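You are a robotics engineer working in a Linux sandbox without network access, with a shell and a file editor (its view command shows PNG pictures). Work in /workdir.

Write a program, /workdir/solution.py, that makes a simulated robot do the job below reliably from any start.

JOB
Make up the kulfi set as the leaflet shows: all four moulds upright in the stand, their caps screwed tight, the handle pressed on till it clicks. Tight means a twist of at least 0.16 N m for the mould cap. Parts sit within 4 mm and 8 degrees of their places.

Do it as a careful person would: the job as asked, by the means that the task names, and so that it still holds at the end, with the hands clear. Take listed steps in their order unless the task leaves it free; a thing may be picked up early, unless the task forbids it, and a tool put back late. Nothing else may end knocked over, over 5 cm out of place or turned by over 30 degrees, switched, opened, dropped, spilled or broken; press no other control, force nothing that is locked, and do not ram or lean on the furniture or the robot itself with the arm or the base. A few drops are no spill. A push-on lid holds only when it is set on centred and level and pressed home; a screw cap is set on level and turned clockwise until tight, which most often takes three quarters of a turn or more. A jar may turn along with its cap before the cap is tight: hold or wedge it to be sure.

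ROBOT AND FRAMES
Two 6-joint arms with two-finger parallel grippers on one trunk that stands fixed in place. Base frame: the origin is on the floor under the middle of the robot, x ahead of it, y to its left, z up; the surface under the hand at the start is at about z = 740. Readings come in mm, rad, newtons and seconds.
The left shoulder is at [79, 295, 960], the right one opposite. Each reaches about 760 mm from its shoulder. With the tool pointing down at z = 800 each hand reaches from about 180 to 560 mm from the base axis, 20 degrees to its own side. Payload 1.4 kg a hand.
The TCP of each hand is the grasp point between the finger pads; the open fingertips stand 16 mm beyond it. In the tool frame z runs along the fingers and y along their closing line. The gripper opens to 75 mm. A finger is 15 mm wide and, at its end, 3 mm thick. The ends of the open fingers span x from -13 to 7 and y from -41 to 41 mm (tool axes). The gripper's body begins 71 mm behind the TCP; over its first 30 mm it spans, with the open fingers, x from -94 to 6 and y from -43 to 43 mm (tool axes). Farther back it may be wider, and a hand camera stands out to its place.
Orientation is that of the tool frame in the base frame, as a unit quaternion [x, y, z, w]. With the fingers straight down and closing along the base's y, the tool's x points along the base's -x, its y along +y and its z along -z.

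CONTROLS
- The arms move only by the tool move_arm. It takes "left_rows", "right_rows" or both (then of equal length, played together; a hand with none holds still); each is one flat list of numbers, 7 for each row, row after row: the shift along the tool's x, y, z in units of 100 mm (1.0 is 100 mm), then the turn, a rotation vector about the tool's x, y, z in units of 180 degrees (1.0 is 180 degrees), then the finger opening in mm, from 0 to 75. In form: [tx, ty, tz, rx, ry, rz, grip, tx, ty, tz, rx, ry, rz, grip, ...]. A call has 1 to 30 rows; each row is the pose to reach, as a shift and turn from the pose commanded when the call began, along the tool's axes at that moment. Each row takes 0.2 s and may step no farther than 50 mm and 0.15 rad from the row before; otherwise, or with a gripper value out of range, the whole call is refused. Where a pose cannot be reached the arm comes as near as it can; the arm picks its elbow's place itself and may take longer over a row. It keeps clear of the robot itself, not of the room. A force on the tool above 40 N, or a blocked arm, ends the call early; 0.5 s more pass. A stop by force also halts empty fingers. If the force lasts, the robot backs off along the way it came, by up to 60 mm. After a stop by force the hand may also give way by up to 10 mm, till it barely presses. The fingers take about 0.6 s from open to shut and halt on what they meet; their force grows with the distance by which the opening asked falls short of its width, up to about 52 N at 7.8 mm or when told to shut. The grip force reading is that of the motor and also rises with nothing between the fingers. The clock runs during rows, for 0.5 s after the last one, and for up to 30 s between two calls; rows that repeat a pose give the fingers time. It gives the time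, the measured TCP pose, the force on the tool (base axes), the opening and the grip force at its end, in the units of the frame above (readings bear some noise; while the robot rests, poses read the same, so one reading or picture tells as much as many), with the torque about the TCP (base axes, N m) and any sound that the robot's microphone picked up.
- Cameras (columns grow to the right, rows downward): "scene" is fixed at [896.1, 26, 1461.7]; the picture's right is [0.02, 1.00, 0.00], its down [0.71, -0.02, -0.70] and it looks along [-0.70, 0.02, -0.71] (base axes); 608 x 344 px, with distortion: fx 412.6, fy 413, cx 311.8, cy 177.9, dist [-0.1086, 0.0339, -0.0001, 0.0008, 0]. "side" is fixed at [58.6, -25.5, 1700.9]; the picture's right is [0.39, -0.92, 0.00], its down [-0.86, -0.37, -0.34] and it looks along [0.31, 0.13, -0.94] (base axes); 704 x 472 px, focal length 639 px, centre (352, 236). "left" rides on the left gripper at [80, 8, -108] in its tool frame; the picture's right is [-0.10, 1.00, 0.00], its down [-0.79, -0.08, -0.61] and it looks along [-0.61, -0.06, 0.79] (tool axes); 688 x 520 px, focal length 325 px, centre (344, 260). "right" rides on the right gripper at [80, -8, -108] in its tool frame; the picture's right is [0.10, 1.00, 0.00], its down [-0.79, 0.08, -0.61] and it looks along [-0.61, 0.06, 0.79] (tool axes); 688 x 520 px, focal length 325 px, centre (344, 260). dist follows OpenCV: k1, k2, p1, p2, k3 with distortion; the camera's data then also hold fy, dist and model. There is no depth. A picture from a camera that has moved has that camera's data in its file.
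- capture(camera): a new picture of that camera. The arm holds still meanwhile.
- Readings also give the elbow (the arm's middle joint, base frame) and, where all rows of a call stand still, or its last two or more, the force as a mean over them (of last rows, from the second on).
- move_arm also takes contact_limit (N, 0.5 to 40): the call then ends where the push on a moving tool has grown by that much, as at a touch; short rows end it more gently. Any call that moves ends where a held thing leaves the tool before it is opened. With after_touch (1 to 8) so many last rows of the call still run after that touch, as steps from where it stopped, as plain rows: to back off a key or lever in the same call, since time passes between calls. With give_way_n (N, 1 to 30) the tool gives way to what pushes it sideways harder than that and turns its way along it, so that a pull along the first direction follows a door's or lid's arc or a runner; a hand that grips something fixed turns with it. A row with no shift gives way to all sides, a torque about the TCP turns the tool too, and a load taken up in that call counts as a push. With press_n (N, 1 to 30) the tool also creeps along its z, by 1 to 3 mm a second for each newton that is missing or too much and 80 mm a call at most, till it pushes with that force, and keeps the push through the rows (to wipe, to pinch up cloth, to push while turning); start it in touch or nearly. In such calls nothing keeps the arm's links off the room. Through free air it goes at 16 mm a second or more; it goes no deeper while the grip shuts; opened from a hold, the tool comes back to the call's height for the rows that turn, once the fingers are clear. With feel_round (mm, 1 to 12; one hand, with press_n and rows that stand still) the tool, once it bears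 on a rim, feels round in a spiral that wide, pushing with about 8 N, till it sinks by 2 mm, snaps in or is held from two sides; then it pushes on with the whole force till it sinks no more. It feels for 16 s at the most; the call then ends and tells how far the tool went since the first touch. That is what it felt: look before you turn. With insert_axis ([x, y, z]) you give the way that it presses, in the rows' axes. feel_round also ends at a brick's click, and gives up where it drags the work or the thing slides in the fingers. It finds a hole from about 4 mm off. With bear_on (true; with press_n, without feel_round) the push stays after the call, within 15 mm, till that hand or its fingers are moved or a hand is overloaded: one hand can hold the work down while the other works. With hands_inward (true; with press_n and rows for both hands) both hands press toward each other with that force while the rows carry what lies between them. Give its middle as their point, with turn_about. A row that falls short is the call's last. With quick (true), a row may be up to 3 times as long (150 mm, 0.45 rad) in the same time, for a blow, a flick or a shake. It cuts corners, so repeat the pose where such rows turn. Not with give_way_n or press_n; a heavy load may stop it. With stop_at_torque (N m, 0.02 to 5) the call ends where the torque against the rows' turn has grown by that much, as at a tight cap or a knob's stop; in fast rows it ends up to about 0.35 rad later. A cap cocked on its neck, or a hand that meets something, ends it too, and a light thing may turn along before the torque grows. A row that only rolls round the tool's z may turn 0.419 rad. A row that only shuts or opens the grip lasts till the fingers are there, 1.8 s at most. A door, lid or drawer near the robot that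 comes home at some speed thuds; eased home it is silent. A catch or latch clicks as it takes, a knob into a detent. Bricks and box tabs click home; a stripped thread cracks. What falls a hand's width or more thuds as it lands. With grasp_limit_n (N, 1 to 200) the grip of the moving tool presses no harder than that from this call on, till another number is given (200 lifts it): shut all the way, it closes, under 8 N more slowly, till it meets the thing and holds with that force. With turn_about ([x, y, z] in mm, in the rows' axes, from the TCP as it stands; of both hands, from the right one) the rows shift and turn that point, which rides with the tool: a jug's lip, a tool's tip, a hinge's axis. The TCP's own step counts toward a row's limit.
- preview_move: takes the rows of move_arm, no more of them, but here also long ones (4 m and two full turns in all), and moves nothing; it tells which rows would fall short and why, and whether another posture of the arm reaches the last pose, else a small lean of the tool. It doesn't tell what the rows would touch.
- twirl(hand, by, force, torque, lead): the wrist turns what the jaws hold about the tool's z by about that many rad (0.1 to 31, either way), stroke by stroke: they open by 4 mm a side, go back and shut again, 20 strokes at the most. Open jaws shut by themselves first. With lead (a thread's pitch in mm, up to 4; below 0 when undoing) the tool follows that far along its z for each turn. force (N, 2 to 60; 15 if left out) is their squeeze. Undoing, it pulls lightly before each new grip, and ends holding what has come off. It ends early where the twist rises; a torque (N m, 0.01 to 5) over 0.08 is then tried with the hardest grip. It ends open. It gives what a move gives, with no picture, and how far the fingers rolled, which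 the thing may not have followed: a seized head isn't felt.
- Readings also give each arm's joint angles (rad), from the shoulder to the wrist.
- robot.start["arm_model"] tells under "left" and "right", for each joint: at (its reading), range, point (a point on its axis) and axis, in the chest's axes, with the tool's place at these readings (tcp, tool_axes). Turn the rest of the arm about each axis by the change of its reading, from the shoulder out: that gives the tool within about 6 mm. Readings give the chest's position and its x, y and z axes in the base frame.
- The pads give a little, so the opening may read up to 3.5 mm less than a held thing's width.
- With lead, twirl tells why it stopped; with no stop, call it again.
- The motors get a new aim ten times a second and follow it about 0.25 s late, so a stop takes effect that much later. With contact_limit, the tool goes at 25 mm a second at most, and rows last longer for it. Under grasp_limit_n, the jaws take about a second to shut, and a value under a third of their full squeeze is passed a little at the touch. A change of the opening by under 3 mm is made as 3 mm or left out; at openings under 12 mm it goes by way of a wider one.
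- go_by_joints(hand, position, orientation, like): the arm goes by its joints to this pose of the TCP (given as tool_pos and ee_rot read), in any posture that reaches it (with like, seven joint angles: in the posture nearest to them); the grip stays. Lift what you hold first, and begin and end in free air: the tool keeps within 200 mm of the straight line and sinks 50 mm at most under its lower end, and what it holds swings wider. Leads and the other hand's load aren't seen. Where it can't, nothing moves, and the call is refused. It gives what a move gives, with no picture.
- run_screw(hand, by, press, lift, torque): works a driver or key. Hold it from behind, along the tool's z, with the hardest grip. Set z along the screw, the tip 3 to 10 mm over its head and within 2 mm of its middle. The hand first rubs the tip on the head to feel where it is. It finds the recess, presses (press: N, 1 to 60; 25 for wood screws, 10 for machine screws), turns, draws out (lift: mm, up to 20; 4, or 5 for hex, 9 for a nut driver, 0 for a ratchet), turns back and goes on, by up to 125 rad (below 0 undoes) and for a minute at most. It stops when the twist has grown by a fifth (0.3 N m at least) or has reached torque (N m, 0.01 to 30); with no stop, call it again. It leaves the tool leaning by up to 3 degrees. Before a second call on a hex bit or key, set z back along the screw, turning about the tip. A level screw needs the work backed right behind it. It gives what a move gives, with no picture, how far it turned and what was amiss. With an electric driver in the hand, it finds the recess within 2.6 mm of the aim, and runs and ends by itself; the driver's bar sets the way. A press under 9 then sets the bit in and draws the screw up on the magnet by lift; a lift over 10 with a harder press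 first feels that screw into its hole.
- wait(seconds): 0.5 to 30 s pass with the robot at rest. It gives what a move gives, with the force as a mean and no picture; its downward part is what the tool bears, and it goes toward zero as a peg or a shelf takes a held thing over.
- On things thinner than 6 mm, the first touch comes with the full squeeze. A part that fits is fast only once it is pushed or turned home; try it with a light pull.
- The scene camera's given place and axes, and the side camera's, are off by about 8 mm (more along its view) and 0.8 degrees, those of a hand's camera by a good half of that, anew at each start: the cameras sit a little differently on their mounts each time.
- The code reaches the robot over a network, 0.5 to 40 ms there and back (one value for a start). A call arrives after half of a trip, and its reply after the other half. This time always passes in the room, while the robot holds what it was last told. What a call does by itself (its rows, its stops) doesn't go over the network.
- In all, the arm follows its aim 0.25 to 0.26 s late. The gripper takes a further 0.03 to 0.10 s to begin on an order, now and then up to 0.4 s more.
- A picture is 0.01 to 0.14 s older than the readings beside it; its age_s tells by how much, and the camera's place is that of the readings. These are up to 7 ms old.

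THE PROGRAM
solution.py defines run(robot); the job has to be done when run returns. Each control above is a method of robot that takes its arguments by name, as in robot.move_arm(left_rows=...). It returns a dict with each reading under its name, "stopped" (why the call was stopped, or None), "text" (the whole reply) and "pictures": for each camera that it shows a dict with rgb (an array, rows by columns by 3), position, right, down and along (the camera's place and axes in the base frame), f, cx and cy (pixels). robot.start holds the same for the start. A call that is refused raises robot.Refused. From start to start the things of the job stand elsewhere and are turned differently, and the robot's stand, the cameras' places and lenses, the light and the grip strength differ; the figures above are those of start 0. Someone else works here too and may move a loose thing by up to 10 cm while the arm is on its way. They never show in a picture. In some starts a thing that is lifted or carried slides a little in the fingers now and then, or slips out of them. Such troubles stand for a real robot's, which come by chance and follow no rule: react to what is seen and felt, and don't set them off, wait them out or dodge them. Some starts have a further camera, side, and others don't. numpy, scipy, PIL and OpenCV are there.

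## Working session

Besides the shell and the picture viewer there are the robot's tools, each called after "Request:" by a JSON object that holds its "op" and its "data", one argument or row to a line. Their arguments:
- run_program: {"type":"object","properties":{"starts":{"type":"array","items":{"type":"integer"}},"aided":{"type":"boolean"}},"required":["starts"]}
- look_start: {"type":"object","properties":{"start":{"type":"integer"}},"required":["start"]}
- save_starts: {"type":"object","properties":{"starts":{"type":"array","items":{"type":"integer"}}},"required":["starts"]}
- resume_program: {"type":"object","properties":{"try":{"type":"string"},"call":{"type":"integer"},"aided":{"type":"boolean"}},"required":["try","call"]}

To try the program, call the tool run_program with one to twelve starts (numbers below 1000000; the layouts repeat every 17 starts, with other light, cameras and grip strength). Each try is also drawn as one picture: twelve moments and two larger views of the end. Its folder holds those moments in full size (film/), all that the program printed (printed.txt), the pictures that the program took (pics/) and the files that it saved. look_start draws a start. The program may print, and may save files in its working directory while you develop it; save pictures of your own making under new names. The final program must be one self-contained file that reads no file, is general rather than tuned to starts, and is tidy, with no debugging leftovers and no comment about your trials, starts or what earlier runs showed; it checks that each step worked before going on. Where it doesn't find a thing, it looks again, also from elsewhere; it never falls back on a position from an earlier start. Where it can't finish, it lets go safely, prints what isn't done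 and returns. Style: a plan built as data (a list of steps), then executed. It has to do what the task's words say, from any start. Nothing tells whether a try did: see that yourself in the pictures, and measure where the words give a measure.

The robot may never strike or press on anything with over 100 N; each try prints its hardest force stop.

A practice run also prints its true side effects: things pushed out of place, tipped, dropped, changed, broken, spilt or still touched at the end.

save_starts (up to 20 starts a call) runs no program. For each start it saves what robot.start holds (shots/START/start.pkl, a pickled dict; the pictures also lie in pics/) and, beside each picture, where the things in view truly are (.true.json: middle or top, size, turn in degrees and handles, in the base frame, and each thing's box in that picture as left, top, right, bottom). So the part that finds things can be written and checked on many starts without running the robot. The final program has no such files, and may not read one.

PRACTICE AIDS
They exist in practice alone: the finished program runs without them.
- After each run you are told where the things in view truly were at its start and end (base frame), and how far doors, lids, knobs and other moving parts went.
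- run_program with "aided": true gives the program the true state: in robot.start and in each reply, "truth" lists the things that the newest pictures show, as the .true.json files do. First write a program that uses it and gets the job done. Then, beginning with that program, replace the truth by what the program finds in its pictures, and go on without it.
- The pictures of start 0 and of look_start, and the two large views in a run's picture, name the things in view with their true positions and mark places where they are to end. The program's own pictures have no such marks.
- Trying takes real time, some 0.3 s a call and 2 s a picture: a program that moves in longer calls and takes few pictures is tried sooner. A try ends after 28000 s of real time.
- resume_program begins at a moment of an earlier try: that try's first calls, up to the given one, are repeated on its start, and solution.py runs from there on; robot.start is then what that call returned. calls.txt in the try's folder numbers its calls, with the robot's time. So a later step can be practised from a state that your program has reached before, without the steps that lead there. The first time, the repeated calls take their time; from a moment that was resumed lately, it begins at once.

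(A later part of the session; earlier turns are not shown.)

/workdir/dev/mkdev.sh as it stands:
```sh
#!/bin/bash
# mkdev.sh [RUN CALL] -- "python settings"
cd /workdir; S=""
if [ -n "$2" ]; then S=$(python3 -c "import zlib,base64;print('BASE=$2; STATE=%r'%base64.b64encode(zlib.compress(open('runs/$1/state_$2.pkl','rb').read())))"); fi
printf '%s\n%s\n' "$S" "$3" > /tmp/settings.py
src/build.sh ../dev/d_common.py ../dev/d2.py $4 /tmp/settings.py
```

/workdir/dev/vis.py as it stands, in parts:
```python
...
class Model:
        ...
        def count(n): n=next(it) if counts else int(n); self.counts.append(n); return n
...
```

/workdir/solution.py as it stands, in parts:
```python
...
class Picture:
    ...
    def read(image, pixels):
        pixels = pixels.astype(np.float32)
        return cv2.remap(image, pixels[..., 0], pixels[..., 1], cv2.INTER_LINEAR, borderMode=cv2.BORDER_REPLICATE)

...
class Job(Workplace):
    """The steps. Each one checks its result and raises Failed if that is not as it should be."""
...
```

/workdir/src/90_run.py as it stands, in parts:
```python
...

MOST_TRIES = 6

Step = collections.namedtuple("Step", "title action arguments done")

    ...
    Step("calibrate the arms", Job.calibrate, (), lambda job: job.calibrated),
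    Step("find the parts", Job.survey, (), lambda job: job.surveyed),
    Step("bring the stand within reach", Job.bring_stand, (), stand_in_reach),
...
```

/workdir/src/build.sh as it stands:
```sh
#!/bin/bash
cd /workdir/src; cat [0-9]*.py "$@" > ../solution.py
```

Request:
{"op": "run_program", "data": {
  "starts": [18,23,27],
  "aided": true
}}

```text
start 18: the program ran to its end; ended at 0 s after 0 calls; force stops 0; side effects: none; picture: runs/033_start18/film.png
truly, at the start (base frame, mm): kulfi mould middle [398.0, 295.0, 768.0], turned -90.0 degrees; kulfi mould middle [398.0, 370.0, 768.0], turned -90.0 degrees; kulfi mould middle [533.0, 295.0, 768.0], turned -90.0 degrees; kulfi mould middle [533.0, 370.0, 768.0], turned -90.0 degrees; mould cap middle [519.0, -224.0, 757.0], turned -10.0 degrees; mould cap middle [525.0, -47.0, 760.0], turned 1.0 degrees; mould cap middle [433.0, -224.0, 757.0], turned 142.0 degrees; mould cap middle [389.0, -133.0, 760.0], turned -158.0 degrees; stand handle middle [362.0, 175.0, 763.0], turned 5.0 degrees; green kit board middle [465.0, 105.0, 750.0], turned -90.0 degrees; kulfi stand middle [515.0, 105.0, 779.0], turned -90.0 degrees
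truly, at the end (base frame, mm): kulfi mould middle [398.0, 295.0, 768.0], turned -90.0 degrees; kulfi mould middle [398.0, 370.0, 768.0], turned -90.0 degrees; kulfi mould middle [533.0, 295.0, 768.0], turned -90.0 degrees; kulfi mould middle [533.0, 370.0, 768.0], turned -90.0 degrees; mould cap middle [519.0, -224.0, 757.0], turned -10.0 degrees; mould cap middle [525.0, -47.0, 760.0], turned 1.0 degrees; mould cap middle [433.0, -224.0, 757.0], turned 142.0 degrees; mould cap middle [389.0, -133.0, 760.0], turned -158.0 degrees; stand handle middle [362.0, 175.0, 763.0], turned 5.0 degrees; green kit board middle [465.0, 105.0, 750.0], turned -90.0 degrees; kulfi stand middle [515.0, 105.0, 779.0], turned -90.0 degrees
Traceback (most recent call last):
  File "solution.py", line 1853, in run
    try: _run(robot)
         ~~~~^^^^^^^
  File "solution.py", line 1748, in run
    if step is None or tries[step] >= (3 * MOST_TRIES if step.action is Job.survey else MOST_TRIES):
                                                                        ^^^^^^^^^^
AttributeError: 'function' object has no attribute 'survey'
end real 0 calls 0

start 23: the program ran to its end; ended at 0 s after 0 calls; force stops 0; side effects: none; picture: runs/033_start23/film.png
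truly, at the start (base frame, mm): kulfi mould middle [348.0, 245.0, 768.0], turned -90.0 degrees; kulfi mould middle [348.0, 320.0, 768.0], turned -90.0 degrees; kulfi mould middle [483.0, 245.0, 768.0], turned -90.0 degrees; kulfi mould middle [483.0, 320.0, 768.0], turned -90.0 degrees; mould cap middle [316.0, -50.0, 760.0], turned -131.0 degrees; mould cap middle [323.0, 82.0, 760.0], turned -172.0 degrees; mould cap middle [333.0, 162.0, 760.0], turned -131.0 degrees; mould cap middle [527.0, -136.0, 760.0], turned -48.0 degrees; stand handle middle [430.0, 163.0, 765.0], turned 89.0 degrees; green kit board middle [415.0, 55.0, 750.0], turned -90.0 degrees; kulfi stand middle [465.0, 55.0, 779.0], turned -90.0 degrees
truly, at the end (base frame, mm): kulfi mould middle [348.0, 245.0, 768.0], turned -90.0 degrees; kulfi mould middle [348.0, 320.0, 768.0], turned -90.0 degrees; kulfi mould middle [483.0, 245.0, 768.0], turned -90.0 degrees; kulfi mould middle [483.0, 320.0, 768.0], turned -90.0 degrees; mould cap middle [316.0, -50.0, 760.0], turned -131.0 degrees; mould cap middle [323.0, 82.0, 760.0], turned -172.0 degrees; mould cap middle [333.0, 162.0, 760.0], turned -131.0 degrees; mould cap middle [527.0, -136.0, 760.0], turned -48.0 degrees; stand handle middle [430.0, 163.0, 765.0], turned 89.0 degrees; green kit board middle [415.0, 55.0, 750.0], turned -90.0 degrees; kulfi stand middle [465.0, 55.0, 779.0], turned -90.0 degrees
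Traceback (most recent call last):
  File "solution.py", line 1853, in run
    try: _run(robot)
         ~~~~^^^^^^^
  File "solution.py", line 1748, in run
    if step is None or tries[step] >= (3 * MOST_TRIES if step.action is Job.survey else MOST_TRIES):
                                                                        ^^^^^^^^^^
AttributeError: 'function' object has no attribute 'survey'
end real 0 calls 0

start 27: the program ran to its end; ended at 0 s after 0 calls; force stops 0; side effects: none; picture: runs/033_start27/film.png
truly, at the start (base frame, mm): kulfi mould middle [248.0, 245.0, 768.0], turned -90.0 degrees; kulfi mould middle [248.0, 320.0, 768.0], turned -90.0 degrees; kulfi mould middle [383.0, 245.0, 768.0], turned -90.0 degrees; kulfi mould middle [383.0, 320.0, 768.0], turned -90.0 degrees; mould cap middle [339.0, -154.0, 760.0], turned 120.0 degrees; mould cap middle [223.0, 73.0, 760.0], turned 141.0 degrees; mould cap middle [225.0, -203.0, 760.0], turned 156.0 degrees; mould cap middle [340.0, -69.0, 760.0], turned -167.0 degrees; stand handle middle [210.0, -11.0, 763.0], turned -60.0 degrees; kulfi stand middle [365.0, 55.0, 779.0], turned -90.0 degrees; green kit board middle [315.0, 55.0, 750.0], turned -90.0 degrees; kulfi set leaflet middle [609.0, 139.0, 873.0], turned -94.0 degrees
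truly, at the end (base frame, mm): kulfi mould middle [248.0, 245.0, 768.0], turned -90.0 degrees; kulfi mould middle [248.0, 320.0, 768.0], turned -90.0 degrees; kulfi mould middle [383.0, 245.0, 768.0], turned -90.0 degrees; kulfi mould middle [383.0, 320.0, 768.0], turned -90.0 degrees; mould cap middle [339.0, -154.0, 760.0], turned 120.0 degrees; mould cap middle [223.0, 73.0, 760.0], turned 141.0 degrees; mould cap middle [225.0, -203.0, 760.0], turned 156.0 degrees; mould cap middle [340.0, -69.0, 760.0], turned -167.0 degrees; stand handle middle [210.0, -11.0, 763.0], turned -60.0 degrees; kulfi stand middle [365.0, 55.0, 779.0], turned -90.0 degrees; green kit board middle [315.0, 55.0, 750.0], turned -90.0 degrees; kulfi set leaflet middle [609.0, 139.0, 873.0], turned -94.0 degrees
Traceback (most recent call last):
  File "solution.py", line 1853, in run
    try: _run(robot)
         ~~~~^^^^^^^
  File "solution.py", line 1748, in run
    if step is None or tries[step] >= (3 * MOST_TRIES if step.action is Job.survey else MOST_TRIES):
                                                                        ^^^^^^^^^^
AttributeError: 'function' object has no attribute 'survey'
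end real 0 calls 0
```

```bash
cd /workdir; python3 - <<'EOF'
def sub(p,a,b):
    s=open(p).read(); assert s.count(a)==1,(p,a,s.count(a)); open(p,'w').write(s.replace(a,b))
R='src/90_run.py'
sub(R,'''MOST_TRIES = 6

Step = collections.namedtuple("Step", "title action arguments done")''','''Step = collections.namedtuple("Step", "title action arguments done most_tries", defaults=[6])''')
sub(R,'lambda job: job.surveyed),','lambda job: job.surveyed, 20),')
sub(R,'tries[step] >= (3 * MOST_TRIES if step.action is Job.survey else MOST_TRIES)','tries[step] >= step.most_tries')
EOF
dev/mkdev.sh "" "" "VERBOSE=True"; python3 -m pyflakes solution.py 2>&1 | head
```

```text
python3.13: No module named pyflakes
```

Request:
{"op": "run_program", "data": {
  "starts": [18,23,27],
  "aided": true
}}

```text
start 18: the program ran to its end; ended at 501 s after 195 calls; force stops 0; side effects: none; picture: runs/034_start18/film.png
truly, at the start (base frame, mm): kulfi mould middle [398.0, 295.0, 768.0], turned -90.0 degrees; kulfi mould middle [398.0, 370.0, 768.0], turned -90.0 degrees; kulfi mould middle [533.0, 295.0, 768.0], turned -90.0 degrees; kulfi mould middle [533.0, 370.0, 768.0], turned -90.0 degrees; mould cap middle [519.0, -224.0, 757.0], turned -10.0 degrees; mould cap middle [525.0, -47.0, 760.0], turned 1.0 degrees; mould cap middle [433.0, -224.0, 757.0], turned 142.0 degrees; mould cap middle [389.0, -133.0, 760.0], turned -158.0 degrees; stand handle middle [362.0, 175.0, 763.0], turned 5.0 degrees; green kit board middle [465.0, 105.0, 750.0], turned -90.0 degrees; kulfi stand middle [515.0, 105.0, 779.0], turned -90.0 degrees
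truly, at the end (base frame, mm): kulfi mould middle [475.0, 69.0, 804.0], turned -105.0 degrees; kulfi mould middle [476.0, 145.0, 804.0], turned -90.0 degrees; kulfi mould middle [533.0, 295.0, 769.0], turned -90.0 degrees; kulfi mould middle [533.0, 370.0, 769.0], turned -90.0 degrees; mould cap middle [519.0, -224.0, 757.0], turned -10.0 degrees; mould cap middle [525.0, -47.0, 760.0], turned 1.0 degrees; mould cap middle [433.0, -224.0, 757.0], turned 142.0 degrees; mould cap middle [389.0, -133.0, 760.0], turned -158.0 degrees; stand handle middle [362.0, 175.0, 764.0], turned 5.0 degrees
taken.
#166 == find the parts  (real 429, busy 327, t None)
       presence handle 0.008535104
       presence cap 0.0070028678
       presence cap 0.0
       presence cap 0.0
       presence cap 0.0
       presence mould 0.78129184
       presence mould 0.8219049
       presence mould 0.90400785
       presence mould 0.8628311
     #180 fitted [('mould', 3), ('mould', 2), ('mould', 1), ('mould', 0)]
        stand [514.7 108.4 779.5] tilt 0.2 dir 123 | true [513.0, 106.0, 779.0] tilt 0 off [1.7 2.4 0.5]
        cap [ 390.8 -132.2  759.2] tilt 0.0 dir -55 | true [389.0, -133.0, 760.0] tilt 0 off [ 1.8  0.8 -0.8]
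        cap [ 436.  -223.3  755.4] tilt 21.2 dir -91 | true [433.0, -224.0, 757.0] tilt 24 off [ 3.   0.7 -1.6]
        cap [ 521.9 -223.1  755.3] tilt 21.2 dir -87 | true [519.0, -224.0, 757.0] tilt 24 off [ 2.9  0.9 -1.7]
        cap [526.7 -44.9 760.1] tilt 0.0 dir -164 | true [525.0, -47.0, 760.0] tilt 0 off [1.7 2.1 0.1]
        handle [363.1 177.7 763.3] tilt 87.3 dir 109 | true [362.0, 175.0, 764.0] tilt 87 off [ 1.1  2.7 -0.7]
#180 == set cap 1 on  (real 459, busy 354, t None)
#180 FAILED at ['set_cap', 'bring', 'fetch']
Could not set cap 1 on: no cap lies so that it can be taken.
#180 == find the parts  (real 476, busy 354, t None)
       presence handle 0.017082244
       presence cap 2.517097e-05
       presence cap 0.0
       presence cap 0.0
       presence cap 0.0
       presence mould 0.7879502
       presence mould 0.8500116
       presence mould 0.9060352
       presence mould 0.85884976
     #194 fitted [('mould', 3), ('mould', 2), ('mould', 1), ('mould', 0)]
        stand [514.5 108.6 779. ] tilt 0.1 dir 118 | true [513.0, 106.0, 779.0] tilt 0 off [ 1.5  2.6 -0. ]
        cap [ 436.1 -223.5  754.5] tilt 21.2 dir -93 | true [433.0, -224.0, 757.0] tilt 24 off [ 3.1  0.5 -2.5]
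        cap [ 390.6 -132.4  759. ] tilt 0.0 dir -84 | true [389.0, -133.0, 760.0] tilt 0 off [ 1.6  0.6 -1. ]
        cap [ 522.4 -223.1  754.2] tilt 20.8 dir -86 | true [519.0, -224.0, 757.0] tilt 24 off [ 3.4  0.9 -2.8]
        cap [526.3 -44.9 760.3] tilt 0.0 dir -163 | true [525.0, -47.0, 760.0] tilt 0 off [1.3 2.1 0.3]
        handle [362.8 177.8 763. ] tilt 87.3 dir 109 | true [362.0, 175.0, 764.0] tilt 87 off [ 0.8  2.8 -1. ]
Not done: set cap 1 on; set cap 2 on; set cap 3 on; set cap 4 on; screw cap 1 tight; screw cap 2 tight; screw cap 3 tight; screw cap 4 tight; set the handle on; press the handle till it clicks; check the set.
end real 513 calls 195

start 23: the program ran to its end; ended at 572 s after 227 calls; force stops 0; side effects: none; picture: runs/034_start23/film.png
truly, at the start (base frame, mm): kulfi mould middle [348.0, 245.0, 768.0], turned -90.0 degrees; kulfi mould middle [348.0, 320.0, 768.0], turned -90.0 degrees; kulfi mould middle [483.0, 245.0, 768.0], turned -90.0 degrees; kulfi mould middle [483.0, 320.0, 768.0], turned -90.0 degrees; mould cap middle [316.0, -50.0, 760.0], turned -131.0 degrees; mould cap middle [323.0, 82.0, 760.0], turned -172.0 degrees; mould cap middle [333.0, 162.0, 760.0], turned -131.0 degrees; mould cap middle [527.0, -136.0, 760.0], turned -48.0 degrees; stand handle middle [430.0, 163.0, 765.0], turned 89.0 degrees; green kit board middle [415.0, 55.0, 750.0], turned -90.0 degrees; kulfi stand middle [465.0, 55.0, 779.0], turned -90.0 degrees
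truly, at the end (base frame, mm): kulfi mould middle [425.0, 95.0, 804.0], turned -136.0 degrees; kulfi mould middle [425.0, 20.0, 804.0], turned -133.0 degrees; kulfi mould middle [483.0, 245.0, 769.0], turned -90.0 degrees; kulfi mould middle [483.0, 320.0, 769.0], turned -90.0 degrees; mould cap middle [316.0, -50.0, 760.0], turned -131.0 degrees; mould cap middle [323.0, 82.0, 760.0], turned -172.0 degrees; mould cap middle [333.0, 162.0, 760.0], turned -131.0 degrees; mould cap middle [527.0, -136.0, 760.0], turned -48.0 degrees; stand handle middle [383.0, -205.0, 764.0], turned -92.0 degrees
can be taken.
#198 == find the parts  (real 532, busy 401, t None)
       presence handle 0.029618828
       presence cap 0.003323295
       presence cap 0.0
       presence cap 0.0
       presence cap 0.11818802
       presence mould 0.73015195
       presence mould 0.88136
       presence mould 0.9195629
       presence mould 0.6189545
     #212 fitted [('mould', 3), ('mould', 2), ('mould', 1), ('mould', 0)]
        stand [462.5  55.8 779.4] tilt 0.4 dir -92 | true [462.0, 57.0, 779.0] tilt 0 off [ 0.5 -1.2  0.4]
        cap [315.5 -51.8 758.8] tilt 0.0 dir -179 | true [316.0, -50.0, 760.0] tilt 0 off [-0.5 -1.8 -1.2]
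        cap [334.1 161.  759.4] tilt 0.0 dir 63 | true [333.0, 162.0, 760.0] tilt 0 off [ 1.1 -1.  -0.6]
        cap [ 527.8 -137.9  758.7] tilt 0.0 dir -62 | true [527.0, -136.0, 760.0] tilt 0 off [ 0.8 -1.9 -1.3]
        cap [323.4  80.8 759.3] tilt 0.0 dir 59 | true [323.0, 82.0, 760.0] tilt 0 off [ 0.4 -1.2 -0.7]
        handle [ 383.  -207.3  762.4] tilt 87.3 dir 17 | true [383.0, -205.0, 764.0] tilt 87 off [ 0.  -2.3 -1.6]
#212 == set cap 1 on  (real 559, busy 426, t None)
#212 FAILED at ['set_cap', 'bring', 'fetch']
Could not set cap 1 on: no cap lies so that it can be taken.
#212 == find the parts  (real 573, busy 426, t None)
       presence handle 0.029363727
       presence cap 0.0018622287
       presence cap 0.0
       presence cap 0.0
       presence cap 0.13529018
       presence mould 0.73432624
       presence mould 0.8777152
       presence mould 0.9197622
       presence mould 0.61999536
     #226 fitted [('mould', 3), ('mould', 2), ('mould', 1), ('mould', 0)]
        stand [462.5  56.1 779.6] tilt 0.5 dir -88 | true [462.0, 57.0, 779.0] tilt 0 off [ 0.5 -0.9  0.6]
        cap [315.4 -51.5 758.9] tilt 0.0 dir 142 | true [316.0, -50.0, 760.0] tilt 0 off [-0.6 -1.5 -1.1]
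        cap [333.9 161.1 759.8] tilt 0.0 dir -1 | true [333.0, 162.0, 760.0] tilt 0 off [ 0.9 -0.9 -0.2]
        cap [ 527.4 -137.3  758.8] tilt 0.0 dir -45 | true [527.0, -136.0, 760.0] tilt 0 off [ 0.4 -1.3 -1.2]
        cap [323.3  81.1 759.7] tilt 0.0 dir 11 | true [323.0, 82.0, 760.0] tilt 0 off [ 0.3 -0.9 -0.3]
        handle [ 382.7 -206.9  762.1] tilt 87.4 dir 17 | true [383.0, -205.0, 764.0] tilt 87 off [-0.3 -1.9 -1.9]
Not done: set cap 1 on; set cap 2 on; set cap 3 on; set cap 4 on; screw cap 1 tight; screw cap 2 tight; screw cap 3 tight; screw cap 4 tight; set the handle on; press the handle till it clicks; check the set.
end real 608 calls 227

start 27: the program ran to its end; ended at 1444 s after 739 calls; force stops 0; side effects: none; picture: runs/034_start27/film.png
truly, at the start (base frame, mm): kulfi mould middle [248.0, 245.0, 768.0], turned -90.0 degrees; kulfi mould middle [248.0, 320.0, 768.0], turned -90.0 degrees; kulfi mould middle [383.0, 245.0, 768.0], turned -90.0 degrees; kulfi mould middle [383.0, 320.0, 768.0], turned -90.0 degrees; mould cap middle [339.0, -154.0, 760.0], turned 120.0 degrees; mould cap middle [223.0, 73.0, 760.0], turned 141.0 degrees; mould cap middle [225.0, -203.0, 760.0], turned 156.0 degrees; mould cap middle [340.0, -69.0, 760.0], turned -167.0 degrees; stand handle middle [210.0, -11.0, 763.0], turned -60.0 degrees; kulfi stand middle [365.0, 55.0, 779.0], turned -90.0 degrees; green kit board middle [315.0, 55.0, 750.0], turned -90.0 degrees; kulfi set leaflet middle [609.0, 139.0, 873.0], turned -94.0 degrees
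truly, at the end (base frame, mm): kulfi mould middle [412.0, 37.0, 804.0], turned -129.0 degrees; kulfi mould middle [408.0, -38.0, 804.0], turned -147.0 degrees; kulfi mould middle [333.0, -36.0, 804.0], turned -137.0 degrees; kulfi mould middle [336.0, 40.0, 804.0], turned 177.0 degrees; mould cap middle [412.0, 37.0, 849.0], turned -159.0 degrees; mould cap middle [408.0, -38.0, 849.0], turned -5.0 degrees; mould cap middle [333.0, -36.0, 849.0], turned -97.0 degrees; mould cap middle [336.0, 40.0, 849.0], turned -82.0 degrees; stand handle middle [372.0, 1.0, 845.0], turned -121.0 degrees; blue t-shirt middle [565.0, 649.0, 768.0], its own corners (two of the hem, then the upper outer ends) [[502.0, 667.0, 742.0], [530.0, 580.0, 742.0], [561.0, 553.0, 741.0], [521.0, 732.0, 741.0]], the middle of its top edge [664.0, 628.0, 742.0], 20% lying open
6  1.7]
#671 == set the handle on  (real 1869, busy 1814, t None)
     #675 seen handle [209.6 -10.1 763.3] tilt 87.3 dir 120 | true [211.0, -11.0, 764.0] tilt 87 off [-1.4  0.9 -0.7]
     #677 settle 0.8 [215.6 -20.7 789.9] trim [-6.4 -4.1  2.   2.   2.8 -3.4]
     #679 settle 1.1 [212.3 -14.9 768.9] trim [-8.1  0.7 -1.4  2.3  2.  -7. ]
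     #680 shut handle right 10.9 [212.2 -14.7 770.1] z [-13.9  24.1 -85.6]
     #682 held handle [217.3 -24.5 805.8] tilt 86.3 dir 120 | true [218.0, -25.0, 807.0] tilt 87 off [-0.7  0.5 -1.2] in tool [2.6 0.  9.1] [55.6  0.1 13.9]
     #685 held handle [ 372.4 -202.8  800. ] tilt 87.5 dir -73 | true [372.0, -200.0, 801.0] tilt 89 off [ 0.4 -2.8 -1. ] in tool [2.6 0.  9. ] [55.6 -0.1 13.8]
     #688 settle 0.7 [ 370.6 -201.2  783.4] trim [-6.8 -4.  -1.2 -1.7  3.6 -3.9]
     #693 seen handle [ 366.4 -204.2  763.5] tilt 87.3 dir -74 | true [368.0, -202.0, 764.0] tilt 87 off [-1.6 -2.2 -0.5]
     #696 seen handle [ 365.4 -201.5  763.6] tilt 87.3 dir -74 | true [368.0, -202.0, 764.0] tilt 87 off [-2.6  0.5 -0.4]
     #698 settle 1.3 [ 378.6 -247.9  790.7] trim [-6.   3.4 -7.8  3.3 -0.4 -6. ]
     #699 settle 0.8 [ 376.  -238.8  770.8] trim [-6.   3.4 -7.8  3.3 -0.4 -6. ]
     #700 shut handle right 24.8 [ 376.1 -239.7  770.5] z [-10.8  36.8 -81.4]
     #702 held handle [ 368.9 -219.6  803.8] tilt 89.6 dir -74 | true [371.0, -220.0, 804.0] tilt 87 off [-2.1  0.4 -0.2] in tool [33.5  0.2 24.7] [-51.5  -0.3 -25.1]
     #707 settle 1.3 [368.   -1.3 956.5] trim [-9.1 -6.1  1.9 -4.7 -3.5 -3.9]
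     #711 seen stand [375.2   2.7 780.1] tilt 0.1 dir -98 | true [374.0, 3.0, 779.0] tilt 0 off [ 1.2 -0.3  1.1]
     #713 settle 0.7 [371.2   0.  902.7] trim [-7.3 -5.2  0.9 -6.9 -2.2 -2.4]
     #715 sunk 6.5 2 F [ 1.5  1.8 -0.4] tilt 0.9
     #719 seen stand [372.6   0.5 780.4] tilt 0.0 dir -55 | true [372.0, 1.0, 779.0] tilt 0 off [ 0.6 -0.5  1.4]
     #719 sunk 8.2 0 F [ 1.8  1.5 -1.2] tilt 1.5
       presence handle 1.0
#724 == press the handle till it clicks  (real 2046, busy 1977, t None)
     #727 seen stand [372.1   0.4 780.1] tilt 0.0 dir -127 | true [372.0, 1.0, 779.0] tilt 0 off [ 0.1 -0.6  1.1]
     #729 settle 0.7 [373.5   1.  921.2] trim [-0.8 -2.5 -2.3  3.6  0.4 -1.8]
    >> 732 heard: snap
#733 == check the set  (real 2071, busy 2001, t 1426.9)
       presence handle 1.0
       presence cap 0.9893201
       presence cap 1.0
       presence cap 1.0
       presence cap 0.9996946
The kulfi set is made up.
end real 2084 calls 739
```

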